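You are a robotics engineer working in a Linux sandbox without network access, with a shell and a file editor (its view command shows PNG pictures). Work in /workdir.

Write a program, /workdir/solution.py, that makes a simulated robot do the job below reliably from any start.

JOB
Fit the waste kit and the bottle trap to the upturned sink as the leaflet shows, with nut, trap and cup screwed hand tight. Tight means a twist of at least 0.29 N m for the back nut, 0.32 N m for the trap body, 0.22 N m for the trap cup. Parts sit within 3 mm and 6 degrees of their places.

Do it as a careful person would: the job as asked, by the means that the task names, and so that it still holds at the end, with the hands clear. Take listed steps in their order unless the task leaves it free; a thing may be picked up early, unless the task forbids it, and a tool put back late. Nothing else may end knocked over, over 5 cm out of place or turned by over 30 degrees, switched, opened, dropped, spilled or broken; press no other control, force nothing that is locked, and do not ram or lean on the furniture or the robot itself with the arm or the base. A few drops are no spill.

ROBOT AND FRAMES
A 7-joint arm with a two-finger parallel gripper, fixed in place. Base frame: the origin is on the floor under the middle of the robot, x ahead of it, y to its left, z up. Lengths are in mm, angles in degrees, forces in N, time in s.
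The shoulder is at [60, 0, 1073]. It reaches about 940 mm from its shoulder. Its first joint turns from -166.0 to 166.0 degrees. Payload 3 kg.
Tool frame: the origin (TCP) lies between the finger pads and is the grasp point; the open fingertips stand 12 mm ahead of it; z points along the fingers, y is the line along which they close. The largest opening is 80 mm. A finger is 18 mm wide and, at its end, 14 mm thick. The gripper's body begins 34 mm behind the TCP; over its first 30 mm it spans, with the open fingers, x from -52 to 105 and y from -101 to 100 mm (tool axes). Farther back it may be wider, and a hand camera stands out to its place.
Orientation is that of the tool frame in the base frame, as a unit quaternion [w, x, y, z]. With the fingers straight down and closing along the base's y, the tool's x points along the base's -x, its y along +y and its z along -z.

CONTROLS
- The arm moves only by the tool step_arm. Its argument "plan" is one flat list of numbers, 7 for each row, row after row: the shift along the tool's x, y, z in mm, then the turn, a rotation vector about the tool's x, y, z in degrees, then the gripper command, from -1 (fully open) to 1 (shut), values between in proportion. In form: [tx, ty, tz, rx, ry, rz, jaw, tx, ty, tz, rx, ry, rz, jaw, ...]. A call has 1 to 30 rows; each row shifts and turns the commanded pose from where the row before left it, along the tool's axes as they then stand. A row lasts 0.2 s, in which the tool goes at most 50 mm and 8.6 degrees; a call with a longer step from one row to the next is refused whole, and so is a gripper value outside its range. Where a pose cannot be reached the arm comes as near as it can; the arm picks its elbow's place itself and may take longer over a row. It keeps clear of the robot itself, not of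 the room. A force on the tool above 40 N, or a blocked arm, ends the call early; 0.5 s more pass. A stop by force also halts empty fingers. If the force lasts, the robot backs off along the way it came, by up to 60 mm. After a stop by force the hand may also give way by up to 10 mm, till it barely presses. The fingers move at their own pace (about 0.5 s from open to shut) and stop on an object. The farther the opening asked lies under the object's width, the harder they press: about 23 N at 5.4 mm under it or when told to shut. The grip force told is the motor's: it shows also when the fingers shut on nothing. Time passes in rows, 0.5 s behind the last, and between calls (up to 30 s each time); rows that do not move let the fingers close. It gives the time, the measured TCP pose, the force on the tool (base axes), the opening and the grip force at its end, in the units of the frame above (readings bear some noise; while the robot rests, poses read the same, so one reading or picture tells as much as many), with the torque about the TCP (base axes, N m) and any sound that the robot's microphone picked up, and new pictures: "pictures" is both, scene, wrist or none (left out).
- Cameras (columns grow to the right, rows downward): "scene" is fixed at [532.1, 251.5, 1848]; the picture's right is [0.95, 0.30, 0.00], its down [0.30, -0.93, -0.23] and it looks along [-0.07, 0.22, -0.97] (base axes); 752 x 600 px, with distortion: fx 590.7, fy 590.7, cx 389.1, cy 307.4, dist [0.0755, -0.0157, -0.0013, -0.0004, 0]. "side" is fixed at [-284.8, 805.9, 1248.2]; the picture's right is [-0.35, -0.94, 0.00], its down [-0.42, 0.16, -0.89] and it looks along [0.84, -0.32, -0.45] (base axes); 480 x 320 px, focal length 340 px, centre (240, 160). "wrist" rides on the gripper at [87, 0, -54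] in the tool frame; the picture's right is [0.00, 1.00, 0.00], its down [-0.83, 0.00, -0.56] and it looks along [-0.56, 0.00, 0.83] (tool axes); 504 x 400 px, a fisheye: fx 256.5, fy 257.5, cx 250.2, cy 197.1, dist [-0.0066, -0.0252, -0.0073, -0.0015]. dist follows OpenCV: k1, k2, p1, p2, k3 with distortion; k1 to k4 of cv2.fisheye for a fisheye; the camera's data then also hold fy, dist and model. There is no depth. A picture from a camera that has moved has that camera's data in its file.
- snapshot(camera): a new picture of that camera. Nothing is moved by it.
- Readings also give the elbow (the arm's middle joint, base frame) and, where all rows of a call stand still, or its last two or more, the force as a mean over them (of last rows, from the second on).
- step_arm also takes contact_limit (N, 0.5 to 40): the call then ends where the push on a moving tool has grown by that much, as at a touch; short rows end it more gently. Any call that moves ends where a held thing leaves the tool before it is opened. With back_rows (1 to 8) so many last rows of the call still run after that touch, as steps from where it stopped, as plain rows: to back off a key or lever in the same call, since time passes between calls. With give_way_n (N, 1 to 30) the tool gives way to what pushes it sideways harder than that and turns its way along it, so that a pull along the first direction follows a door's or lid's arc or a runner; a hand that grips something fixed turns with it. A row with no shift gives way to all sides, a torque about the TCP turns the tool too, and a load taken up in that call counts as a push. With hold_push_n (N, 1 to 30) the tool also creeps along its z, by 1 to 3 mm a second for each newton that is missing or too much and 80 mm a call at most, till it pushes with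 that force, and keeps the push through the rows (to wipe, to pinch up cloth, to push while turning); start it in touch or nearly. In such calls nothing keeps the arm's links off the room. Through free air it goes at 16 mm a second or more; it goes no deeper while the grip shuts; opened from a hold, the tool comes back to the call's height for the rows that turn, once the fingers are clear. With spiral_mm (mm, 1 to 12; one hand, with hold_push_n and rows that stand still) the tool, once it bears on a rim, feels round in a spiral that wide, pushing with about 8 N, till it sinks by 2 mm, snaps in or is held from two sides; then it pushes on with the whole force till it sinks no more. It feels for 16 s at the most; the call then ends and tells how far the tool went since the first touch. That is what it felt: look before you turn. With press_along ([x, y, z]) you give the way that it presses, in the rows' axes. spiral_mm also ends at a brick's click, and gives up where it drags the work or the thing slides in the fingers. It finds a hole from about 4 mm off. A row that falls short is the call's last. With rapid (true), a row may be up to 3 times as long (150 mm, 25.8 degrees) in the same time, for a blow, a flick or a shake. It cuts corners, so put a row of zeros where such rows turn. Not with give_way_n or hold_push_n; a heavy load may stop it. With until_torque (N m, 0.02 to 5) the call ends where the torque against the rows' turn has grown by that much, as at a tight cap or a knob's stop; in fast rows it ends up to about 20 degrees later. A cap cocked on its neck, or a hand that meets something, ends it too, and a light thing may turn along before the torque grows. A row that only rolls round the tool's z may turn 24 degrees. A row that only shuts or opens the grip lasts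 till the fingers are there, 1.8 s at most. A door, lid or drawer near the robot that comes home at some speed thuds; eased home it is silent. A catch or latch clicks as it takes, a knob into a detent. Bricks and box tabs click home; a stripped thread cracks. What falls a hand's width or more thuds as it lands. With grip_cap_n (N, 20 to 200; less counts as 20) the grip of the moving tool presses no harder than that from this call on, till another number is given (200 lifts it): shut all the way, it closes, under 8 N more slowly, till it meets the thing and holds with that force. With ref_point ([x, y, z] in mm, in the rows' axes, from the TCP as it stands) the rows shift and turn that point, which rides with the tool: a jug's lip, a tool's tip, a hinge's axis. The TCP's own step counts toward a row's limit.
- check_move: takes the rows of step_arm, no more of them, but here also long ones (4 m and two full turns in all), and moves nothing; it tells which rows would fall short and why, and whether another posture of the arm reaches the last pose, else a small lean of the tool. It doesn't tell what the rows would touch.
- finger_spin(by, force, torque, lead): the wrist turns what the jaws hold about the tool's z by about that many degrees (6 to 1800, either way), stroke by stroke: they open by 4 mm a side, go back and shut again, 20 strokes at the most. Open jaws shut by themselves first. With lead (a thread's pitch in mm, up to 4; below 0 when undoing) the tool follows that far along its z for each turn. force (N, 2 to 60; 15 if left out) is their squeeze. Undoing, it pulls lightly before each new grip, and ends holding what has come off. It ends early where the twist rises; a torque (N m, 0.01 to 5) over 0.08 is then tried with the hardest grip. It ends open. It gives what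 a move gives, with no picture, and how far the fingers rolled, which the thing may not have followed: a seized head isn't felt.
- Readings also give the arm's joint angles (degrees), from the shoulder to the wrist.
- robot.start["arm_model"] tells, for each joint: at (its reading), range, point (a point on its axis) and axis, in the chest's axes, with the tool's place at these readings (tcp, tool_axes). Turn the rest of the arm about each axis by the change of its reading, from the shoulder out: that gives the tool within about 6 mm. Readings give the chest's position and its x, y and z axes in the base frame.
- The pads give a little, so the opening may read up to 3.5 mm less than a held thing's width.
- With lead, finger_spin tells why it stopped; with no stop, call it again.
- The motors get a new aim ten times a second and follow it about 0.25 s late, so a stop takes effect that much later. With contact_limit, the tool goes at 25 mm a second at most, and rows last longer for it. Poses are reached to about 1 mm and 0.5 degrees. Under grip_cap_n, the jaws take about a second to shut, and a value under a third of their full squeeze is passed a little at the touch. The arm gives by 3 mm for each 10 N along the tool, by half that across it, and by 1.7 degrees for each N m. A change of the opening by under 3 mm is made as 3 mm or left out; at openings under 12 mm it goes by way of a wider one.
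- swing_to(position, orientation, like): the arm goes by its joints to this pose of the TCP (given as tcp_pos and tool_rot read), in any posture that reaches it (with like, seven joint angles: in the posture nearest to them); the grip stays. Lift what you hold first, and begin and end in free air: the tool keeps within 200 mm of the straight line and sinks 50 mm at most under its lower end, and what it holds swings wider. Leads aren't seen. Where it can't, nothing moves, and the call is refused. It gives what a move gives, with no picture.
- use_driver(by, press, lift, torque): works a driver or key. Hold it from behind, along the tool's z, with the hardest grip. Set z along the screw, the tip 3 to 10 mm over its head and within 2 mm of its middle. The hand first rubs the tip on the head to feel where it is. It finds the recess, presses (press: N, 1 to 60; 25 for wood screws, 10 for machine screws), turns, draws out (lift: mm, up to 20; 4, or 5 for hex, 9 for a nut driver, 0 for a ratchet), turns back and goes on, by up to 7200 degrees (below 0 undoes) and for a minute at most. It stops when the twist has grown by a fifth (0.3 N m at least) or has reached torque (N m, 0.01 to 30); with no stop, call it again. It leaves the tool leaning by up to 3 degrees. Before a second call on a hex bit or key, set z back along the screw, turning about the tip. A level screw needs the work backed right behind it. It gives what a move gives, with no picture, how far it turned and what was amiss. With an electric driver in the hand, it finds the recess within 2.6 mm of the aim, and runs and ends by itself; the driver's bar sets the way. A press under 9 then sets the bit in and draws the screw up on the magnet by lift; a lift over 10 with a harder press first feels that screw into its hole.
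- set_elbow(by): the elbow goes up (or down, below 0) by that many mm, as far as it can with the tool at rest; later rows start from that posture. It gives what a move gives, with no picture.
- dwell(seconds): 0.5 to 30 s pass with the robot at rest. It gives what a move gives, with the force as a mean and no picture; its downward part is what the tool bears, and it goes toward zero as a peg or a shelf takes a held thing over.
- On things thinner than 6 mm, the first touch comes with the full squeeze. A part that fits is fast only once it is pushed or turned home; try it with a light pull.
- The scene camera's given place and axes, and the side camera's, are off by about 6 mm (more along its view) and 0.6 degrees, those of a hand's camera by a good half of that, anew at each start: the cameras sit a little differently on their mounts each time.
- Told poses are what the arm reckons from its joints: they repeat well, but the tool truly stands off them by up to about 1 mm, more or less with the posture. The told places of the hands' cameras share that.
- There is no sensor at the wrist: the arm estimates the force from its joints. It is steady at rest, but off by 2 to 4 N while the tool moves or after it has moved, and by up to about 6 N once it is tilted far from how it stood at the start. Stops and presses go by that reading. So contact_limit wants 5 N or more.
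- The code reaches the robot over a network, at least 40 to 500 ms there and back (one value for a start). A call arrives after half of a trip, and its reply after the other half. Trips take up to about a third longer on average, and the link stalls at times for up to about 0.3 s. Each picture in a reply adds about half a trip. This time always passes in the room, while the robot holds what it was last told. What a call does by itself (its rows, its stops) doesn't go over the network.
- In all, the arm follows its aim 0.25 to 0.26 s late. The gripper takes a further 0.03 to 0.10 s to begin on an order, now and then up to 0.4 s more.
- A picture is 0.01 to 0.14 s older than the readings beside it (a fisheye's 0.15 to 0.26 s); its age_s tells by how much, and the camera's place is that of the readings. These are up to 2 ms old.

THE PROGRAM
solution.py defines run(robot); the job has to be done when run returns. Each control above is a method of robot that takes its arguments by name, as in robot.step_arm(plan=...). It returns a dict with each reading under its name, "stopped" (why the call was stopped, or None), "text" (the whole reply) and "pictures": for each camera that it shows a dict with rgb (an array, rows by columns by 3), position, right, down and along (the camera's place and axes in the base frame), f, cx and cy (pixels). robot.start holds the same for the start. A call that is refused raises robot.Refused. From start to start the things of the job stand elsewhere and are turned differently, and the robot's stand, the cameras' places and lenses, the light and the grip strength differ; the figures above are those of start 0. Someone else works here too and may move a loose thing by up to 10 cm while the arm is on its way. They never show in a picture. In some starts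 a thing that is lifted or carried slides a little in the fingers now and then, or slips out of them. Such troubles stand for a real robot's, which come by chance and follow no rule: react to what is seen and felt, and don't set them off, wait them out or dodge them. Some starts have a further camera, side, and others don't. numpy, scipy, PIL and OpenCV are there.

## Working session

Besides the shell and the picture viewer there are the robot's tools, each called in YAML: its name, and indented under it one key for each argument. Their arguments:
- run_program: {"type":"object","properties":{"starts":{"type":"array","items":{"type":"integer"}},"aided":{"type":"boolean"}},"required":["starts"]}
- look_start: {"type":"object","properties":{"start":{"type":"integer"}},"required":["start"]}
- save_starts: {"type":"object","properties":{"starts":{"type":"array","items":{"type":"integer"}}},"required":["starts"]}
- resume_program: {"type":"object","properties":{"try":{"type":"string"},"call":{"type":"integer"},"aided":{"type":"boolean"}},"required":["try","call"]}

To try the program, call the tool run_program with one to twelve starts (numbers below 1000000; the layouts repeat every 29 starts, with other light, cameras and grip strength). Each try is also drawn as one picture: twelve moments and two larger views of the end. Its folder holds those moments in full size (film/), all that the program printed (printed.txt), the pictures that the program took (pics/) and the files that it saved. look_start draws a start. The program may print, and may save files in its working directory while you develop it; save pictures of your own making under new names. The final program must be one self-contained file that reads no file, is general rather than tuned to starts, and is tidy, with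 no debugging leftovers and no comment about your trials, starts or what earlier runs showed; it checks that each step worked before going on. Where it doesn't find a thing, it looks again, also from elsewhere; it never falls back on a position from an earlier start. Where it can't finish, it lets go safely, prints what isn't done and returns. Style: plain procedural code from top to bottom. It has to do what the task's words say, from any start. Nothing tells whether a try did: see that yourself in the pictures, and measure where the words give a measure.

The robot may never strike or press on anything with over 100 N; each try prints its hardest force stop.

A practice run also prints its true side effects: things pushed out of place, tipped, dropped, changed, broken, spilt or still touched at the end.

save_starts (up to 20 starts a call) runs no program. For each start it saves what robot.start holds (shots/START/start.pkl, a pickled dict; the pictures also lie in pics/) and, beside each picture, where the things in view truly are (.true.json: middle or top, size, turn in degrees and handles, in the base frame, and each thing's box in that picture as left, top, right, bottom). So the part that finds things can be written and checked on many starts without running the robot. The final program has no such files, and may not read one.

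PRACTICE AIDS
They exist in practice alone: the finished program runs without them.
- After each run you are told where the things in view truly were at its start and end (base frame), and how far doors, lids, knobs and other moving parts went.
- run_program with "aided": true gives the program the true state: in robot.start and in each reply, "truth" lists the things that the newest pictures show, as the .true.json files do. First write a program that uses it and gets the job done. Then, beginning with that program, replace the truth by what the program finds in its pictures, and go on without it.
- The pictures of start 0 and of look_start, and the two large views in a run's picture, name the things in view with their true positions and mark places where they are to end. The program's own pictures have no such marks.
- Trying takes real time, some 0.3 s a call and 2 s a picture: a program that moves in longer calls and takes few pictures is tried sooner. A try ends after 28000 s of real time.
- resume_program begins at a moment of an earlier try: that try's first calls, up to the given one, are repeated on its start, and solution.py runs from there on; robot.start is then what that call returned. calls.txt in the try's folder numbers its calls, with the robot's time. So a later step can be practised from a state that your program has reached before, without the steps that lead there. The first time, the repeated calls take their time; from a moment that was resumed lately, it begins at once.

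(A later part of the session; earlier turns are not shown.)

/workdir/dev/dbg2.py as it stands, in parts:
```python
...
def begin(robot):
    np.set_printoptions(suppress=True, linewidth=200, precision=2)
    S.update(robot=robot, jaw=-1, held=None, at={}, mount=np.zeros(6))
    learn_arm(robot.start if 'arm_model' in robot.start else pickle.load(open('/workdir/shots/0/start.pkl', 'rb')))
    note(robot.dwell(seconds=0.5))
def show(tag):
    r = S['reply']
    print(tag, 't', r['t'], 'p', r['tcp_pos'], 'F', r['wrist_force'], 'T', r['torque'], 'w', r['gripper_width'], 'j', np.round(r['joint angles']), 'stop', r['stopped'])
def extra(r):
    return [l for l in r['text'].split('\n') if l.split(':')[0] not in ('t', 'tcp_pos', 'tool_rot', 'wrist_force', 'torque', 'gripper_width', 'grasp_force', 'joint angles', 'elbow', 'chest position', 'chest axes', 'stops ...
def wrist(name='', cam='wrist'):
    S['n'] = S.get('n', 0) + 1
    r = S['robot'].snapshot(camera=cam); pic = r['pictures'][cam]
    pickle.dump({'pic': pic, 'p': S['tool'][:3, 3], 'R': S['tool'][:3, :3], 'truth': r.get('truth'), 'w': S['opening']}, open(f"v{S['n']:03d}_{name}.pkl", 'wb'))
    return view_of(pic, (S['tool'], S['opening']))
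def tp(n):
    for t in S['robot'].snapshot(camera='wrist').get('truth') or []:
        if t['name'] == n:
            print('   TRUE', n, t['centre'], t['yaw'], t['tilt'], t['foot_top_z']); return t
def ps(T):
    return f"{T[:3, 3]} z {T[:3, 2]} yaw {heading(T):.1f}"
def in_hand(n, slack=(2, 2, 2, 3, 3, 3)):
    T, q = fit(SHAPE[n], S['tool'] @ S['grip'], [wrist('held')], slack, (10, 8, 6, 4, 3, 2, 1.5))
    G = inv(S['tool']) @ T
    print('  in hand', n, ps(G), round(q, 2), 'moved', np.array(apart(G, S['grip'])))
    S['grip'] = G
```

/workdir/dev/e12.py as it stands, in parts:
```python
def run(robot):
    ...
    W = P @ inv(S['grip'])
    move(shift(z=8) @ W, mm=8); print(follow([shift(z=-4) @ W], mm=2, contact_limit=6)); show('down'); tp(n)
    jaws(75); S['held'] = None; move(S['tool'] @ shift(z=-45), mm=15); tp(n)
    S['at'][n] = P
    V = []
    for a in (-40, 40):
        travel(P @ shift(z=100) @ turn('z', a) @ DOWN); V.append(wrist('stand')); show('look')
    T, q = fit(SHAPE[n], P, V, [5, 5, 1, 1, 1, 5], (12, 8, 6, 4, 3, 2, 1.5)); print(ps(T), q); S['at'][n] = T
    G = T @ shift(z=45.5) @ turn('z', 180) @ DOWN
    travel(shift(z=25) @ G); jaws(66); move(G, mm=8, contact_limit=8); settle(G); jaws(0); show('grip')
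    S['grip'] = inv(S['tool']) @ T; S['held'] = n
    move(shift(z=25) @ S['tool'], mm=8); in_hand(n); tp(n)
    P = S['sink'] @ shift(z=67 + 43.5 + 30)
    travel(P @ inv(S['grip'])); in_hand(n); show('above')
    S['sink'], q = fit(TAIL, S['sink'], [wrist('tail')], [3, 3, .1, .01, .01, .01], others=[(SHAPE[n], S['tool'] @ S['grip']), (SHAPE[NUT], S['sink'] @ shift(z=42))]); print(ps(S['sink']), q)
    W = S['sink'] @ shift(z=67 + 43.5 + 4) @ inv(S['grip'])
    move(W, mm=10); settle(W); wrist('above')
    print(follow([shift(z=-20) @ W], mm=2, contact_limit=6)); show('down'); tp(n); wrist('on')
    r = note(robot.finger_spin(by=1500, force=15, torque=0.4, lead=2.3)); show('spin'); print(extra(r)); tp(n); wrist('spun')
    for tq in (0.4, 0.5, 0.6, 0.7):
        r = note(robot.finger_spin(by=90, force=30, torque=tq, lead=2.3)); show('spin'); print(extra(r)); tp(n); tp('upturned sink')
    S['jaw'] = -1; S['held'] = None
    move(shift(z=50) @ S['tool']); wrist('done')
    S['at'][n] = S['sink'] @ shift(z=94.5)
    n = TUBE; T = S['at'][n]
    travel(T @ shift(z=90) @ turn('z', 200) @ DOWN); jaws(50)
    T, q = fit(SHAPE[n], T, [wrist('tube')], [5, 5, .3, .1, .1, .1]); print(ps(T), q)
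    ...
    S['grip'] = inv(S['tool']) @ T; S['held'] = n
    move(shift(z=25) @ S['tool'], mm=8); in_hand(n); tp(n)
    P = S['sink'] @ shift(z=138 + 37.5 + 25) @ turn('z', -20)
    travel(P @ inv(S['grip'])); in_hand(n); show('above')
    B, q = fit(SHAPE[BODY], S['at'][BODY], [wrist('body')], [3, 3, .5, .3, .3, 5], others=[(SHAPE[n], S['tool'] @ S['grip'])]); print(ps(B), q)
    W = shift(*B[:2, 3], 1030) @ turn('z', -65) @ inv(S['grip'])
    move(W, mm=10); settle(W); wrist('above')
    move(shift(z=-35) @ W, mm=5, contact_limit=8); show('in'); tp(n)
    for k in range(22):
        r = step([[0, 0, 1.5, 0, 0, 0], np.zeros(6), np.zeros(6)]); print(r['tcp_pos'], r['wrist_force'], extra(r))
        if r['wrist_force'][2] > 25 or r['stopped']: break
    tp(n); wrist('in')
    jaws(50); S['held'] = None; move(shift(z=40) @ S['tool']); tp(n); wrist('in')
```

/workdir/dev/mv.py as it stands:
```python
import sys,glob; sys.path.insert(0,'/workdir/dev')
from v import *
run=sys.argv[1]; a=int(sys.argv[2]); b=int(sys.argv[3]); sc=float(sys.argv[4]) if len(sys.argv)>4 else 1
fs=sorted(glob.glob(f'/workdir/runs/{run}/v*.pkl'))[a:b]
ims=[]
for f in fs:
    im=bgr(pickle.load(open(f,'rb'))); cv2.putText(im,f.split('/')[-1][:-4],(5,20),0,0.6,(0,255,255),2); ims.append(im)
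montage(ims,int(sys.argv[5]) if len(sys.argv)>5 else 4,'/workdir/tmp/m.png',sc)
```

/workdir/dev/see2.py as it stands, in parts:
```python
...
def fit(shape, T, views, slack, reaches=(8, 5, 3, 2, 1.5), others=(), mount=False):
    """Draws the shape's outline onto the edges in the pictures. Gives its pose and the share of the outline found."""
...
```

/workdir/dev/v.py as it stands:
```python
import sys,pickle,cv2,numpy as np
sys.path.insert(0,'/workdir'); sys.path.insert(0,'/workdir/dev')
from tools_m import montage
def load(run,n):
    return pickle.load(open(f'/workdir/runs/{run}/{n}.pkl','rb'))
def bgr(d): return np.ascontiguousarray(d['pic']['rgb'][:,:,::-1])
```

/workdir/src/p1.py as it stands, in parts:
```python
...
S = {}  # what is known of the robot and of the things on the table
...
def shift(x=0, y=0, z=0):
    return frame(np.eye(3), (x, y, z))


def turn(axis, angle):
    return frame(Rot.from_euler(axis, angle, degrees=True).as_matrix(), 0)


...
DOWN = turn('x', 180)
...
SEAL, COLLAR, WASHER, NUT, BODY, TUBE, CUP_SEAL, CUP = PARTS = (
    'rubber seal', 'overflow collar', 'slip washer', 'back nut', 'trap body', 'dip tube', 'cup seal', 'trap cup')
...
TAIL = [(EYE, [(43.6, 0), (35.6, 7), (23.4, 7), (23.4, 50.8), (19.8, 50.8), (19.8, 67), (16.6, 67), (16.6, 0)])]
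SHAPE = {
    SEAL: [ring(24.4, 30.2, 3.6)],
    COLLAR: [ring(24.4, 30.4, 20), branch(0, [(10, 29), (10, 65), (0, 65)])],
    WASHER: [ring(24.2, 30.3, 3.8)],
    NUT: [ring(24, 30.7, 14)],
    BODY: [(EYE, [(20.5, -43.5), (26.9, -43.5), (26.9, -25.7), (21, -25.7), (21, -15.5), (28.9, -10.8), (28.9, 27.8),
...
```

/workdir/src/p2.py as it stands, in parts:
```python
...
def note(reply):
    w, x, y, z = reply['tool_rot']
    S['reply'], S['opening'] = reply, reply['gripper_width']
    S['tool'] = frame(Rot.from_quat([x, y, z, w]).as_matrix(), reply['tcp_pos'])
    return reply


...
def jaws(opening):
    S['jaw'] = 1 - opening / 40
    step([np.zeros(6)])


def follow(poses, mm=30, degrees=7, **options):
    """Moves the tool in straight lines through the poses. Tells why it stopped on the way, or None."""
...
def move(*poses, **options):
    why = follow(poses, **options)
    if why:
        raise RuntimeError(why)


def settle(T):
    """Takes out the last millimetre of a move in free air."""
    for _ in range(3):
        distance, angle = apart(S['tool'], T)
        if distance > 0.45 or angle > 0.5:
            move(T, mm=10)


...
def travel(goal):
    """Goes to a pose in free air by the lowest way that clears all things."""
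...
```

resume_program:
  try: "runs/013_start9"
  call: 156
  aided: true

```text
start 9: the program ran to its end; ended at 422 s after 107 calls; force stops 0; side effects: ws trap on the floor; picture: runs/015_start9/film.png
truly, at the start (base frame, mm): rubber seal middle [255.0, 693.0, 762.0], turned -45.0 degrees; overflow collar middle [165.0, 651.0, 762.0], turned -17.0 degrees; slip washer middle [325.0, 764.0, 762.0], turned -45.0 degrees; dip tube middle [701.0, 347.0, 789.0], turned 4.0 degrees; cup seal middle [615.0, 332.0, 762.0], turned -45.0 degrees; back nut middle [128.0, 779.0, 759.0], turned 157.0 degrees; trap body middle [664.0, 247.0, 780.0], turned 25.0 degrees; trap cup middle [746.0, 187.0, 773.0], turned -126.0 degrees
truly, at the end (base frame, mm): overflow collar middle [512.0, 569.0, 873.0], turned -45.0 degrees; dip tube middle [491.0, 578.0, 956.0], turned -60.0 degrees; cup seal middle [615.0, 332.0, 762.0], turned -45.0 degrees; back nut middle [500.0, 582.0, 894.0], turned 117.0 degrees; trap body middle [279.0, -529.0, 28.0], turned -131.0 degrees; trap cup middle [746.0, 186.0, 773.0], turned -126.0 degrees; upturned sink middle [502.0, 579.0, 835.0], turned -45.0 degrees; sink kit board middle [474.0, 559.0, 750.0], turned -45.0 degrees; sink leaflet middle [683.0, 856.0, 873.0], turned -35.0 degrees
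.02, 0.12] w 32.2 j [ 68.  36. -21.  74.  13.  73.  91.] stop None
   TRUE dip tube [492.0, 578.0, 995.0] -61.0 0 [958.0, 1033.0]
[492.4, 578.1, 1030.5] [1.1, 1.1, 1.3] ["joints allow a turn about the tool's z of: [30.0, -320.0]"]
[492.5, 578.1, 1027.9] [-0.1, 1.2, 0.8] ["joints allow a turn about the tool's z of: [30.0, -320.0]"]
[492.4, 578.1, 1027.1] [0.3, 1.5, 0.2] ["joints allow a turn about the tool's z of: [30.0, -320.0]"]
[492.4, 578.1, 1025.7] [0.4, 1.7, 0.5] ["joints allow a turn about the tool's z of: [30.0, -320.0]"]
[492.3, 578.0, 1023.8] [-0.9, 2.1, 0.9] ["joints allow a turn about the tool's z of: [30.0, -320.0]"]
[492.6, 578.0, 1022.8] [-0.7, 1.4, 1.0] ["joints allow a turn about the tool's z of: [30.0, -320.0]"]
[492.6, 578.2, 1020.4] [-0.8, 0.2, 1.0] ["joints allow a turn about the tool's z of: [30.0, -320.0]"]
[492.4, 578.2, 1019.4] [-0.4, 0.5, 0.7] ["joints allow a turn about the tool's z of: [30.0, -320.0]"]
[492.4, 578.2, 1018.5] [0.1, 0.8, 0.7] ["joints allow a turn about the tool's z of: [30.0, -320.0]"]
[492.3, 578.1, 1016.3] [-0.2, 0.9, 0.4] ["joints allow a turn about the tool's z of: [30.0, -320.0]"]
[492.3, 578.1, 1015.3] [-0.1, 0.6, 0.3] ["joints allow a turn about the tool's z of: [30.0, -320.0]"]
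[492.3, 577.7, 1013.6] [-0.1, -0.2, -0.4] ["joints allow a turn about the tool's z of: [30.0, -320.0]"]
[491.4, 578.1, 1012.0] [0.4, 0.0, 0.0] ["joints allow a turn about the tool's z of: [30.0, -320.0]"]
[491.4, 577.9, 1010.6] [1.0, -0.4, -1.1] ["joints allow a turn about the tool's z of: [30.0, -320.0]"]
[491.2, 578.0, 1008.5] [0.9, -0.2, -0.3] ["joints allow a turn about the tool's z of: [30.0, -320.0]"]
[491.5, 577.9, 1007.7] [0.8, -0.7, -0.4] ["joints allow a turn about the tool's z of: [30.0, -320.0]"]
[491.5, 578.0, 1006.1] [0.1, -0.9, 0.1] ["joints allow a turn about the tool's z of: [30.0, -320.0]"]
[491.6, 577.8, 1004.8] [-0.4, -0.4, -0.5] ["joints allow a turn about the tool's z of: [30.0, -320.0]"]
[491.6, 578.1, 1002.6] [-0.1, 1.7, -0.1] ["joints allow a turn about the tool's z of: [30.0, -320.0]"]
[491.5, 577.9, 1001.8] [-0.3, 1.0, 0.8] ["joints allow a turn about the tool's z of: [30.0, -320.0]"]
[491.6, 577.8, 1000.4] [0.4, 1.2, 0.6] ["joints allow a turn about the tool's z of: [30.0, -320.0]"]
[491.6, 578.2, 998.3] [0.5, 1.9, -0.1] ["joints allow a turn about the tool's z of: [30.0, -320.0]"]
   TRUE dip tube [491.0, 578.0, 962.0] -60.0 0 [925.0, 1000.0]
   TRUE dip tube [491.0, 578.0, 956.0] -60.0 0 [919.0, 994.0]
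```

```bash
cd /workdir; tail -n +12 runs/015_start9/printed.txt | cut -c1-220 | head -48
```

```text
   TRUE trap body [152.0, 704.0, 797.0] -133.0 4 [751.0, 843.0]
   TRUE trap body [152.0, 705.0, 795.0] -133.0 0 [752.0, 839.0]
look t 305.4 p [162.6, 715.2, 897.0] F [0.6, 0.8, -1.2] T [-0.25, 0.09, 0.02] w 75.0 j [ 96.  43. -19.  83.  16.  56.  68.] stop None
look t 309.5 p [162.9, 714.2, 894.1] F [0.1, 1.2, -0.2] T [-0.12, 0.03, 0.02] w 75.0 j [85. 42. -5. 83.  4. 55. -5.] stop None
[162.58 717.   795.89] z [-0. -0.  1.] yaw -132.8 0.6699875466998755
grip t 319.9 p [162.8, 716.9, 841.3] F [1.2, 1.1, 0.2] T [-0.29, 0.06, 0.06] w 53.2 j [  67.   49.   20.   82.  -19.   52. -136.] stop None
  in hand trap body [-0.27 -0.17 46.54] z [-0. -0. -1.] yaw 179.9 0.83 moved [1.15 0.29]
   TRUE trap body [152.0, 705.0, 820.0] -133.0 0 [776.0, 864.0]
  in hand trap body [ 1.93 -0.35 47.69] z [-0.07 -0.   -1.  ] yaw -179.7 0.78 moved [2.49 4.06]
above t 332.8 p [492.8, 579.8, 1041.6] F [1.3, 0.0, -1.1] T [-0.01, 0.05, -0.07] w 53.2 j [ 72.  36. -27.  74.  16.  73.  90.] stop None
[493.08 578.92 852.  ] z [-0. -0.  1.] yaw -45.0 0.4722222222222222
stopped in row 6: the force on the tool changed by as much as was asked; the commanded pose now lies on the row's line, as far along as the tool got
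down t 339.4 p [492.4, 580.5, 1009.6] F [0.8, 0.1, 0.4] T [-0.07, 0.18, 0.07] w 53.2 j [ 74.  38. -27.  76.  13.  70.  91.] stop stopped in row 6: the force on the tool changed by as much as was asked; the commanded pose
   TRUE trap body [504.0, 568.0, 963.0] -47.0 0 [919.0, 1006.0]
spin t 355.2 p [492.5, 580.8, 1006.8] F [-0.4, 3.3, 0.9] T [-0.4, -0.05, 0.09] w 0.0 j [ 50.  36.   5.  76.  -8.  69. -78.] stop the grip shut on nothing
['heard: thud, thud, thud', 'fingers rolled: 0.0', 'strokes: 0', 'stopped: the grip shut on nothing']
   TRUE trap body [279.0, -529.0, 28.0] -131.0 86 [-11.0, 67.0]
spin t 357.9 p [492.6, 580.8, 1006.8] F [-0.5, 3.3, 0.8] T [-0.4, -0.07, 0.09] w 0.0 j [ 50.  36.   5.  76.  -8.  69. -78.] stop the jaws are shut, and hold nothing
['fingers rolled: 0.0', 'strokes: 0', 'stopped: the jaws are shut, and hold nothing']
   TRUE trap body [279.0, -529.0, 28.0] -131.0 86 [-11.0, 67.0]
   TRUE upturned sink [502.0, 579.0, 835.0] -45.0 0 [752.0, 919.0]
spin t 360.5 p [492.5, 580.8, 1006.8] F [-0.5, 3.2, 0.8] T [-0.39, -0.07, 0.07] w 0.0 j [ 50.  36.   5.  76.  -8.  69. -78.] stop the jaws are shut, and hold nothing
['fingers rolled: 0.0', 'strokes: 0', 'stopped: the jaws are shut, and hold nothing']
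   TRUE trap body [279.0, -529.0, 28.0] -131.0 86 [-11.0, 67.0]
   TRUE upturned sink [502.0, 579.0, 835.0] -45.0 0 [752.0, 919.0]
spin t 363.1 p [492.6, 580.8, 1006.8] F [-0.6, 3.2, 0.9] T [-0.38, -0.06, 0.08] w 0.0 j [ 50.  36.   5.  76.  -8.  69. -78.] stop the jaws are shut, and hold nothing
['fingers rolled: 0.0', 'strokes: 0', 'stopped: the jaws are shut, and hold nothing']
   TRUE trap body [279.0, -529.0, 28.0] -131.0 86 [-11.0, 67.0]
   TRUE upturned sink [502.0, 579.0, 835.0] -45.0 0 [752.0, 919.0]
spin t 365.8 p [492.5, 580.8, 1006.8] F [-0.7, 3.2, 0.8] T [-0.39, -0.08, 0.08] w 0.0 j [ 50.  36.   5.  76.  -8.  69. -78.] stop the jaws are shut, and hold nothing
['fingers rolled: 0.0', 'strokes: 0', 'stopped: the jaws are shut, and hold nothing']
   TRUE trap body [279.0, -529.0, 28.0] -131.0 86 [-11.0, 67.0]
   TRUE upturned sink [502.0, 579.0, 835.0] -45.0 0 [752.0, 919.0]
[701.61 347.11 788.98] z [ 0. -0.  1.] yaw 0.0 0.9534883720930233
grip t 379.0 p [701.8, 347.1, 825.6] F [0.7, 0.1, 1.1] T [-0.17, 0.01, 0.06] w 32.2 j [ 38.  50. -13.  80.  13.  51.   2.] stop None
  in hand dip tube [-0.42 -0.08 36.33] z [ 0.   -0.01 -1.  ] yaw -159.8 0.9 moved [0.75 0.37]
   TRUE dip tube [701.0, 346.0, 814.0] 4.0 0 [777.0, 852.0]
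  in hand dip tube [-0.3  -0.17 36.43] z [ 0.   -0.01 -1.  ] yaw -159.9 0.86 moved [0.18 0.29]
above t 386.6 p [493.5, 579.4, 1090.0] F [0.4, 2.5, 0.6] T [-0.3, -0.08, 0.07] w 32.2 j [ 68.  35. -22.  67.  13.  80.  92.] stop None
[492.18 577.81 946.5 ] z [ 0. -0.  1.] yaw -45.0 0.2646048109965636
in t 390.7 p [492.4, 578.3, 1031.4] F [0.6, 0.5, 1.2] T [-0.13, 0.02, 0.12] w 32.2 j [ 68.  36. -21.  74.  13.  73.  91.] stop None
   TRUE dip tube [492.0, 578.0, 995.0] -61.0 0 [958.0, 1033.0]
[492.4, 578.1, 1030.5] [1.1, 1.1, 1.3] ["joints allow a turn about the tool's z of: [30.0, -320.0]"]
[492.5, 578.1, 1027.9] [-0.1, 1.2, 0.8] ["joints allow a turn about the tool's z of: [30.0, -320.0]"]
[492.4, 578.1, 1027.1] [0.3, 1.5, 0.2] ["joints allow a turn about the tool's z of: [30.0, -320.0]"]
[492.4, 578.1, 1025.7] [0.4, 1.7, 0.5] ["joints allow a turn about the tool's z of: [30.0, -320.0]"]
[492.3, 578.0, 1023.8] [-0.9, 2.1, 0.9] ["joints allow a turn about the tool's z of: [30.0, -320.0]"]
[492.6, 578.0, 1022.8] [-0.7, 1.4, 1.0] ["joints allow a turn about the tool's z of: [30.0, -320.0]"]
```

```bash
cd /workdir
python3 - <<'E'
s=open('dev/e12.py').read()
s=s.replace("shift(z=45.5) @ turn('z', 180) @ DOWN","shift(z=45.5) @ turn('z', -90) @ DOWN")
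a=s.index("    P = S['sink'] @ shift(z=67"); b=s.index("    r = note(robot.finger_spin(by=1500")
s=s[:a]+'''    P = S['sink'] @ shift(z=67 + 43.5 + 25)
    travel(P @ inv(S['grip']) @ shift(x=-45)); in_hand(n); show('above')
    stack = TAIL + [(shift(z=z) @ F, pr) for m, z in ((COLLAR, 21), (NUT, 42)) for F, pr in SHAPE[m]]
    S['sink'], q = fit(stack, S['sink'], [wrist('tail')], [3, 3, .1, .01, .01, .01], others=[(SHAPE[n], S['tool'] @ S['grip'])]); print(ps(S['sink']), q)
    W = S['sink'] @ shift(z=67 + 43.5 + 4) @ inv(S['grip'])
    move(shift(z=10) @ W, mm=10)
    for k, d in enumerate([(0, 0)] + [(1.3 * np.cos(a), 1.3 * np.sin(a)) for a in np.arange(6) * np.pi / 3]):
        A = shift(*d) @ W; move(A, mm=10); settle(A)
        follow([shift(z=-20) @ A], mm=2, contact_limit=6); show('down'); tp(n)
        if S['tool'][2, 3] < W[2, 3] - 9: break
    else: return
    wrist('on')
'''+s[b:]
s=s.replace("    for k in range(22):","    for k in range(30):").replace("print(r['tcp_pos'], r['wrist_force'], extra(r))","print(r['tcp_pos'], r['wrist_force'], extra(r)[1:])").replace("r['wrist_force'][2] > 25","r['wrist_force'][2] > 20")
open('dev/e13.py','w').write(s)
E
cat src/p1.py src/p2.py dev/see2.py dev/dbg2.py dev/e13.py > solution.py
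```

```text
(no output)
```

resume_program:
  try: "runs/013_start9"
  call: 156
  aided: true

```text
start 9: the program crashed; ended at 529 s after 108 calls; force stops 0; side effects: none; picture: runs/016_start9/film.png
truly, at the start (base frame, mm): rubber seal middle [255.0, 693.0, 762.0], turned -45.0 degrees; overflow collar middle [165.0, 651.0, 762.0], turned -17.0 degrees; slip washer middle [325.0, 764.0, 762.0], turned -45.0 degrees; dip tube middle [701.0, 347.0, 789.0], turned 4.0 degrees; cup seal middle [615.0, 332.0, 762.0], turned -45.0 degrees; back nut middle [128.0, 779.0, 759.0], turned 157.0 degrees; trap body middle [664.0, 247.0, 780.0], turned 25.0 degrees; trap cup middle [746.0, 187.0, 773.0], turned -126.0 degrees
truly, at the end (base frame, mm): overflow collar middle [506.0, 570.0, 873.0], turned -45.0 degrees; dip tube middle [493.0, 583.0, 974.0], turned -57.0 degrees; cup seal middle [615.0, 332.0, 762.0], turned -45.0 degrees; back nut middle [493.0, 582.0, 894.0], turned 117.0 degrees; trap body middle [504.0, 571.0, 946.0], turned -46.0 degrees; trap cup middle [746.0, 186.0, 773.0], turned -126.0 degrees; upturned sink middle [496.0, 580.0, 835.0], turned -45.0 degrees; sink kit board middle [474.0, 559.0, 750.0], turned -45.0 degrees; sink leaflet middle [683.0, 856.0, 873.0], turned -35.0 degrees
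46.0] -46.0 0 [903.0, 990.0]
   TRUE upturned sink [495.0, 580.0, 835.0] -45.0 0 [752.0, 919.0]
[701.6  347.33 788.99] z [ 0. -0.  1.] yaw 0.0 0.9296875
grip t 484.0 p [701.8, 347.8, 825.7] F [0.4, 0.6, -1.6] T [-0.2, 0.07, -0.11] w 32.2 j [26. 50.  4. 80. -4. 50. 10.] stop None
  in hand dip tube [-0.05 -1.02 36.86] z [ 0. -0. -1.] yaw -160.0 0.84 moved [0.88 0.11]
   TRUE dip tube [701.0, 347.0, 814.0] 4.0 0 [777.0, 852.0]
  in hand dip tube [ 0.02 -0.82 36.85] z [-0.   -0.01 -1.  ] yaw -160.0 0.9 moved [0.21 0.2 ]
above t 491.8 p [494.5, 581.5, 1089.3] F [1.2, 0.5, 1.0] T [-0.05, 0.1, -0.04] w 32.1 j [53. 34.  0. 67. -0. 79. 99.] stop None
[493.44 582.24 946.5 ] z [ 0. -0.  1.] yaw -45.0 0.570446735395189
in t 496.1 p [494.0, 583.6, 1032.2] F [0.9, 1.4, 2.0] T [-0.15, 0.06, 0.16] w 32.1 j [53. 35.  1. 73. -0. 72. 98.] stop None
   TRUE dip tube [493.0, 583.0, 996.0] -57.0 0 [958.0, 1033.0]
[494.0, 583.3, 1030.7] [0.4, 1.8, 2.1] []
[494.2, 583.1, 1029.3] [0.5, 3.2, 2.6] []
[494.0, 583.2, 1027.1] [0.0, 2.6, 2.4] []
[494.0, 583.2, 1026.1] [0.0, 1.9, 1.4] []
[494.1, 583.4, 1025.2] [-0.8, 1.3, 2.2] []
[494.0, 583.3, 1025.1] [-1.4, 0.8, 4.8] []
[494.0, 583.2, 1025.0] [-1.4, 0.5, 6.3] []
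[494.0, 583.0, 1024.9] [-1.8, -0.3, 9.4] []
[494.1, 583.2, 1024.9] [-2.6, -1.9, 10.5] []
[494.2, 583.2, 1017.0] [1.4, 1.0, 1.1] []
[494.3, 583.2, 1015.5] [0.7, 1.7, 1.0] []
[494.4, 583.1, 1014.2] [1.1, 1.7, 1.5] []
[494.2, 583.1, 1012.7] [0.9, 1.4, 1.1] []
[494.4, 583.2, 1011.3] [1.0, 1.0, 1.3] []
[494.3, 583.2, 1010.8] [0.1, 1.0, 4.1] []
[494.3, 583.2, 1010.8] [-0.4, 0.5, 6.5] []
[494.3, 583.2, 1010.8] [-0.6, -0.1, 7.9] []
[494.0, 582.9, 1010.8] [-1.4, -1.0, 10.9] []
[494.0, 582.9, 1010.8] [-1.8, -1.3, 12.4] []
[494.0, 582.8, 1010.8] [-2.7, -2.2, 15.4] []
[494.0, 582.8, 1010.8] [-2.7, -2.7, 17.0] []
[494.0, 582.8, 1010.7] [-3.4, -3.5, 20.0] []
[494.0, 582.9, 1010.7] [-3.6, -3.9, 21.2] []
   TRUE dip tube [493.0, 583.0, 974.0] -57.0 0 [937.0, 1012.0]
Traceback (most recent call last):
  File "solution.py", line 550, in run
    jaws(50); S['held'] = None; move(shift(z=40) @ S['tool']); tp(n); wrist('in')
                                ~~~~^^^^^^^^^^^^^^^^^^^^^^^^^
  File "solution.py", line 247, in move
    raise RuntimeError(why)
RuntimeError: the arm fell short
```

```bash
cd /workdir; tail -n +17 runs/016_start9/printed.txt | cut -c1-200 | head -30
```

```text
grip t 321.5 p [164.1, 715.4, 840.6] F [1.0, 1.1, 0.5] T [-0.16, 0.11, -0.04] w 53.2 j [101.  50. -26.  82.  24.  53. 109.] stop None
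  in hand trap body [-0.31 -0.09 45.86] z [-0. -0. -1.] yaw -89.9 0.76 moved [1.23 0.25]
   TRUE trap body [153.0, 703.0, 820.0] -131.0 0 [776.0, 863.0]
  in hand trap body [ 0.43 -0.69 45.6 ] z [-0.  0. -1.] yaw -90.2 0.77 moved [0.98 0.37]
above t 329.4 p [524.9, 611.2, 1033.2] F [-1.8, 1.4, -0.5] T [-0.05, -0.12, 0.03] w 53.2 j [ 62.  48. -18.  53.  13.  81.   3.] stop None
[493.34 580.73 852.  ] z [ 0. -0.  1.] yaw -45.0 0.703016241299304
down t 335.9 p [493.6, 581.2, 998.6] F [0.4, 2.6, 0.6] T [-0.23, 0.1, -0.04] w 53.2 j [ 68.  37. -20.  78.  13.  67.   1.] stop stopped in row 9: the force on the tool changed by as much as was asked;
   TRUE trap body [504.0, 569.0, 953.0] -45.0 0 [910.0, 997.0]
spin t 394.9 p [493.5, 581.8, 993.1] F [0.9, 1.1, -0.6] T [-0.17, -0.01, -0.01] w 68.2 j [ 60.  36.  -9.  78.   6.  66. 116.] stop None
['fingers rolled: 1010.0', 'strokes: 7']
   TRUE trap body [507.0, 587.0, 947.0] 25.0 0 [903.0, 990.0]
spin t 422.1 p [492.9, 582.5, 992.5] F [-0.3, 4.1, 0.9] T [-0.38, -0.01, -0.11] w 67.5 j [54. 36. -1. 78.  0. 66. 78.] stop the twist at the wrist rose to the torque asked for
['fingers rolled: 65.0', 'strokes: 3', 'stopped: the twist at the wrist rose to the torque asked for']
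   TRUE trap body [506.0, 572.0, 947.0] -37.0 0 [903.0, 990.0]
   TRUE upturned sink [496.0, 580.0, 835.0] -45.0 0 [752.0, 919.0]
spin t 434.0 p [492.8, 582.6, 992.6] F [-1.5, 0.7, -0.3] T [-0.09, -0.13, -0.08] w 66.5 j [54. 36. -1. 78.  1. 66. 84.] stop the twist at the wrist rose to the torque asked for
['fingers rolled: 1.0', 'strokes: 2', 'stopped: the twist at the wrist rose to the torque asked for']
   TRUE trap body [505.0, 571.0, 947.0] -43.0 0 [903.0, 990.0]
   TRUE upturned sink [496.0, 580.0, 835.0] -45.0 0 [752.0, 919.0]
spin t 452.9 p [492.4, 582.6, 993.2] F [-1.0, 1.1, -0.1] T [-0.2, -0.13, 0.08] w 66.5 j [49. 36.  6. 78. -4. 66. 45.] stop the twist at the wrist rose to the torque asked for
['fingers rolled: 16.0', 'strokes: 2', 'stopped: the twist at the wrist rose to the torque asked for']
   TRUE trap body [504.0, 571.0, 946.0] -45.0 0 [903.0, 990.0]
   TRUE upturned sink [496.0, 580.0, 835.0] -45.0 0 [752.0, 919.0]
spin t 469.3 p [492.7, 582.6, 993.0] F [-1.3, 0.3, 1.2] T [-0.08, -0.01, -0.03] w 67.2 j [52. 36.  2. 78. -1. 66. 74.] stop None
['fingers rolled: 90.0', 'strokes: 2']
   TRUE trap body [504.0, 571.0, 946.0] -46.0 0 [903.0, 990.0]
   TRUE upturned sink [495.0, 580.0, 835.0] -45.0 0 [752.0, 919.0]
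[701.6  347.33 788.99] z [ 0. -0.  1.] yaw 0.0 0.9296875
grip t 484.0 p [701.8, 347.8, 825.7] F [0.4, 0.6, -1.6] T [-0.2, 0.07, -0.11] w 32.2 j [26. 50.  4. 80. -4. 50. 10.] stop None
  in hand dip tube [-0.05 -1.02 36.86] z [ 0. -0. -1.] yaw -160.0 0.84 moved [0.88 0.11]
```

```bash
cd /workdir
tail -1 runs/016_start9/calls.txt
cat > dev/e14.py <<'E'

def run(robot):
    begin(robot); S['mount'] = np.array([-0.86, 1.54, 1.75, 0.05, 0.3, 0.2])
    S['board'] = shift(474, 559, 752) @ turn('z', -45); S['sink'] = shift(493.4, 582.2, 852) @ turn('z', -45); S['leaflet'] = shift(628, 777, 740) @ turn('z', -35) @ turn('x', 63)
    S['at'] = {BODY: S['sink'] @ shift(z=94.5), TUBE: S['sink'] @ shift(z=122.5), CUP: shift(746, 187, 773)}
    jaws(50); move(shift(z=20) @ S['tool']); jaws(12)
    W = S['sink'] @ shift(z=160 + 12 + 4) @ turn('z', -90) @ DOWN
    travel(shift(z=20) @ W); move(W); settle(W)
    print(follow([shift(z=-30) @ W], mm=2, contact_limit=38)); show('push'); print(extra(S['reply'])); tp(TUBE)
    move(shift(z=30) @ W); V = [wrist('tube')]
    for a in (-30, -150):
        travel(S['sink'] @ shift(z=190) @ turn('z', a) @ DOWN); V.append(wrist('tube'))
    stack = TAIL + [(shift(z=z) @ F, pr) for m, z in ((COLLAR, 21), (NUT, 42), (BODY, 94.5), (TUBE, 122.5)) for F, pr in SHAPE[m]]
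    S['sink'], q = fit(stack, S['sink'], V, [3, 3, .1, .01, .01, .01]); print(ps(S['sink']), q)
    n = CUP_SEAL; T = shift(615, 332, 762); jaws(24)
    R = turn('z', -135) @ DOWN
    travel(T @ shift(z=60) @ turn('z', -45) @ DOWN)
    T, q = fit(SHAPE[n], T, [wrist('seal')], [5, 5, .3, .1, .1, .1]); print(ps(T), q)
    G = T @ turn('z', -45) @ shift(y=-29, z=10.8) @ DOWN
    move(shift(z=20) @ G); move(G, mm=5, contact_limit=8); settle(G); jaws(14); jaws(0); show('grip')
    S['grip'] = inv(S['tool']) @ T; S['held'] = n
    move(shift(z=25) @ S['tool'], mm=8); in_hand(n); tp(n)
    P = S['sink'] @ shift(z=160 + 30) @ turn('z', -45)
    travel(P @ inv(S['grip'])); in_hand(n); show('above')
    W = S['sink'] @ shift(z=160 + 4) @ turn('z', -45) @ inv(S['grip'])
    move(W, mm=10); settle(W); wrist('above'); in_hand(n); show('low'); tp(n)
    jaws(16); S['held'] = None; robot.dwell(seconds=1); wrist('dropped'); tp(n)
    move(shift(z=30) @ S['tool']); wrist('dropped')
    n = CUP; T = S['at'][n]; jaws(80); V = []
    for a in (160, 240):
        travel(shift(746, 187, 850) @ turn('z', a) @ DOWN); V.append(wrist('cup'))
    T = shift(746, 187, 773) @ turn('z', -45) @ turn('y', 18)
    T, q = fit(SHAPE[n], T, V, [5, 5, 5, 10, 10, .1], (12, 10, 8, 6, 4, 3, 2, 1.5)); print(ps(T), q)
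    G = T @ turn('z', 180) @ shift(z=8) @ DOWN
    travel(G @ shift(z=-45)); move(G, mm=8, contact_limit=8); settle(G); jaws(66); jaws(0); show('grip')
    S['grip'] = inv(S['tool']) @ T; S['held'] = n
    move(shift(z=25) @ S['tool'], mm=8); in_hand(n); tp(n)
    P = S['sink'] @ shift(z=160 + 25 + 25) @ turn('z', 90)
    travel(P @ inv(S['grip']) @ shift(x=-45)); in_hand(n); show('above')
    S['sink'], q = fit(stack, S['sink'], [wrist('stack')], [3, 3, .1, .01, .01, .01], others=[(SHAPE[n], S['tool'] @ S['grip'])]); print(ps(S['sink']), q)
    W = S['sink'] @ shift(z=138 + 25 + 4) @ turn('z', 90) @ inv(S['grip'])
    move(shift(z=35) @ W, mm=10); move(W, mm=8, contact_limit=6)
    for k, d in enumerate([(0, 0)] + [(1.3 * np.cos(a), 1.3 * np.sin(a)) for a in np.arange(6) * np.pi / 3]):
        A = shift(*d) @ W; move(A, mm=10); settle(A)
        follow([shift(z=-20) @ A], mm=2, contact_limit=6); show('down'); tp(n)
        if S['tool'][2, 3] < W[2, 3] - 6.5: break
    wrist('on')
    for by, tq in ((900, 0.3), (900, 0.3), (60, 0.4), (60, 0.5), (60, 0.6), (60, 0.7)):
        r = note(robot.finger_spin(by=by, force=30, torque=tq, lead=2.3)); show('spin'); print(extra(r)); tp(n)
    S['jaw'] = -1; S['held'] = None
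    move(shift(z=50) @ S['tool']); wrist('done')
E
cat src/p1.py src/p2.py dev/see2.py dev/dbg2.py dev/e14.py > solution.py
```

```text
264 528.7 s step_arm
```

resume_program:
  try: "runs/016_start9"
  call: 264
  aided: true

```text
start 9: the program ran to its end; ended at 802 s after 120 calls; force stops 0; side effects: none; picture: runs/017_start9/film.png
truly, at the start (base frame, mm): rubber seal middle [255.0, 693.0, 762.0], turned -45.0 degrees; overflow collar middle [165.0, 651.0, 762.0], turned -17.0 degrees; slip washer middle [325.0, 764.0, 762.0], turned -45.0 degrees; dip tube middle [701.0, 347.0, 789.0], turned 4.0 degrees; cup seal middle [615.0, 332.0, 762.0], turned -45.0 degrees; back nut middle [128.0, 779.0, 759.0], turned 157.0 degrees; trap body middle [664.0, 247.0, 780.0], turned 25.0 degrees; trap cup middle [746.0, 187.0, 773.0], turned -126.0 degrees
truly, at the end (base frame, mm): rubber seal middle [492.0, 581.0, 861.0], turned -44.0 degrees; overflow collar middle [505.0, 570.0, 873.0], turned -44.0 degrees; dip tube middle [701.0, 347.0, 789.0], turned 4.0 degrees; cup seal middle [492.0, 583.0, 980.0], turned -134.0 degrees; back nut middle [492.0, 582.0, 894.0], turned 118.0 degrees; trap body middle [504.0, 572.0, 946.0], turned -40.0 degrees; trap cup middle [492.0, 582.0, 1007.0], turned -48.0 degrees; upturned sink middle [494.0, 579.0, 835.0], turned -44.0 degrees; sink kit board middle [474.0, 559.0, 750.0], turned -45.0 degrees; sink leaflet middle [683.0, 856.0, 873.0], turned -35.0 degrees
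 the tool changed by as much as was asked; the commanded pose now lies on the row's line, as far along as the tool got
   TRUE trap cup [491.0, 580.0, 1016.0] -34.0 3 [989.0, 1043.0]
down t 661.4 p [493.1, 581.9, 1026.6] F [-1.1, 1.2, 1.2] T [-0.2, 0.12, -0.1] w 60.8 j [ 66.  36. -18.  75.  11.  71.   3.] stop stopped in row 4: the force on the tool changed by as much as was asked; the commanded pose now lies on the row's line, as far along as the tool got
   TRUE trap cup [493.0, 581.0, 1015.0] -34.0 1 [990.0, 1041.0]
spin t 725.4 p [492.9, 581.7, 1020.4] F [-2.2, 1.2, -0.4] T [-0.2, -0.28, -0.13] w 77.0 j [48. 35.  8. 76. -7. 69. 13.] stop None
['fingers rolled: 900.0', 'strokes: 7']
   TRUE trap cup [493.0, 581.0, 1009.0] 145.0 0 [984.0, 1034.0]
spin t 751.5 p [493.2, 581.2, 1020.2] F [1.5, 2.0, 0.2] T [-0.19, 0.11, 0.08] w 76.6 j [ 40.  36.  19.  76. -14.  70. -36.] stop the twist at the wrist rose to the torque asked for
['fingers rolled: 170.0', 'strokes: 4', 'stopped: the twist at the wrist rose to the torque asked for']
   TRUE trap cup [492.0, 581.0, 1007.0] -44.0 0 [982.0, 1032.0]
spin t 763.4 p [492.4, 581.7, 1020.2] F [-1.3, 1.1, -0.2] T [-0.13, -0.25, 0.01] w 76.6 j [ 41.  36.  18.  76. -12.  70. -30.] stop the twist at the wrist rose to the torque asked for
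['fingers rolled: 1.0', 'strokes: 2', 'stopped: the twist at the wrist rose to the torque asked for']
   TRUE trap cup [492.0, 581.0, 1007.0] -47.0 0 [982.0, 1032.0]
spin t 775.3 p [492.1, 581.7, 1020.6] F [-0.4, 2.1, 0.8] T [-0.28, -0.1, -0.04] w 77.7 j [ 42.  36.  16.  76. -10.  70. -16.] stop the twist at the wrist rose to the torque asked for
['fingers rolled: 1.0', 'strokes: 2', 'stopped: the twist at the wrist rose to the torque asked for']
   TRUE trap cup [492.0, 581.0, 1007.0] -48.0 0 [982.0, 1032.0]
spin t 787.1 p [491.7, 581.7, 1020.8] F [-1.2, 2.2, -0.9] T [-0.23, -0.16, -0.03] w 76.0 j [ 42.  36.  16.  76. -10.  70. -14.] stop the twist at the wrist rose to the torque asked for
['fingers rolled: 1.0', 'strokes: 2', 'stopped: the twist at the wrist rose to the torque asked for']
   TRUE trap cup [492.0, 582.0, 1007.0] -48.0 0 [982.0, 1032.0]
spin t 800.6 p [491.8, 581.7, 1020.8] F [0.3, 1.8, 1.0] T [-0.3, -0.04, -0.01] w 76.6 j [44. 36. 13. 75. -8. 70.  5.] stop the twist at the wrist rose to the torque asked for
['fingers rolled: 19.0', 'strokes: 2', 'stopped: the twist at the wrist rose to the torque asked for']
   TRUE trap cup [492.0, 582.0, 1007.0] -48.0 0 [982.0, 1032.0]
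```

```bash
cd /workdir; cat runs/017_start9/printed.txt | cut -c1-200 | head -30; python3 dev/mv.py 017_start9 0 20 0.8 5
```

```text
None
push t 541.6 p [493.3, 582.0, 997.8] F [0.3, 2.1, 0.2] T [-0.28, -0.07, 0.07] w 12.2 j [ 69.  38. -22.  77.  14.  68.   1.] stop None
["joints allow a turn about the tool's z of: [130.0, -220.0]"]
   TRUE dip tube [701.0, 347.0, 789.0] 4.0 0 [752.0, 827.0]
[492.51 582.06 852.01] z [ 0. -0.  1.] yaw -45.0 0.6056714820759764
[614.39 333.36 762.07] z [ 0. -0.  1.] yaw 0.0 0.8666666666666667
grip t 570.1 p [594.2, 313.5, 772.9] F [-2.3, 1.9, 3.6] T [-0.23, -0.22, -0.09] w 3.6 j [  42.   40.  -11.  110.   14.   32. -114.] stop None
  in hand cup seal [  0.86 -28.71  11.11] z [-0.01 -0.01 -1.  ] yaw -44.9 0.7 moved [0.74 0.47]
   TRUE cup seal [614.0, 333.0, 786.0] -42.0 0 [783.0, 788.0]
  in hand cup seal [  0.68 -28.72  10.75] z [-0.01 -0.   -1.  ] yaw -44.9 0.76 moved [0.4  0.24]
above t 578.4 p [471.8, 602.7, 1052.1] F [0.5, 1.2, 1.0] T [-0.12, 0.19, -0.08] w 3.6 j [ 71.  37. -23.  71.  13.  75.   4.] stop None
  in hand cup seal [  0.83 -29.02  10.77] z [-0.01 -0.01 -1.  ] yaw -44.9 0.83 moved [0.33 0.4 ]
low t 580.9 p [472.8, 603.1, 1026.7] F [-1.4, 0.7, 0.4] T [-0.12, -0.13, 0.08] w 3.6 j [ 71.  38. -22.  73.  14.  72.   4.] stop None
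   TRUE cup seal [493.0, 582.0, 1015.0] -132.0 0 [1013.0, 1018.0]
   TRUE cup seal [492.0, 582.0, 980.0] -134.0 0 [978.0, 982.0]
[746.85 186.06 773.12] z [ 0.23 -0.22  0.95] yaw -45.1 0.6978193146417445
grip t 611.7 p [748.3, 184.9, 780.3] F [0.7, -0.8, 0.6] T [-0.09, 0.11, -0.14] w 61.0 j [ 29.  62. -26.  69.  41.  70.  38.] stop None
  in hand trap cup [-0.96 -0.43  8.19] z [-0.   -0.01 -1.  ] yaw 179.6 0.74 moved [0.98 0.55]
   TRUE trap cup [746.0, 186.0, 798.0] -126.0 18 [763.0, 833.0]
  in hand trap cup [-0.39 -0.46  8.58] z [-0.   -0.02 -1.  ] yaw 179.6 0.71 moved [0.69 0.02]
above t 621.5 p [521.3, 611.4, 1071.5] F [0.6, 0.1, 0.4] T [0.05, 0.06, 0.05] w 61.0 j [ 62.  49. -19.  47.  14.  86.   4.] stop None
[492.74 582.25 852.02] z [ 0. -0.  1.] yaw -45.0 0.6488294314381271
down t 631.1 p [492.1, 581.8, 1022.5] F [-0.5, 0.9, 2.7] T [-0.07, -0.03, 0.15] w 61.0 j [ 68.  36. -20.  75.  12.  70.   3.] stop stopped in row 6: the force on the tool changed by as much as was ask
   TRUE trap cup [492.0, 582.0, 1015.0] -35.0 0 [990.0, 1040.0]
down t 635.2 p [492.8, 582.3, 1024.3] F [-1.3, 1.6, 1.9] T [-0.14, -0.08, 0.09] w 61.0 j [ 67.  36. -19.  75.  11.  71.   3.] stop stopped in row 4: the force on the tool changed by as much as was ask
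   TRUE trap cup [492.0, 582.0, 1015.0] -33.0 0 [990.0, 1040.0]
down t 640.6 p [492.7, 582.9, 1024.6] F [-0.7, -0.3, 0.9] T [-0.18, -0.17, 0.03] w 61.0 j [ 67.  36. -19.  75.  11.  71.   4.] stop stopped in row 5: the force on the tool changed by as much as was as
   TRUE trap cup [492.0, 582.0, 1015.0] -33.0 0 [990.0, 1040.0]
down t 645.7 p [491.5, 583.3, 1026.3] F [1.8, 1.3, 2.3] T [-0.38, -0.14, -0.08] w 60.9 j [ 67.  36. -19.  75.  11.  71.   4.] stop stopped in row 4: the force on the tool changed by as much as was ask
   TRUE trap cup [491.0, 583.0, 1015.0] -34.0 1 [989.0, 1041.0]
```

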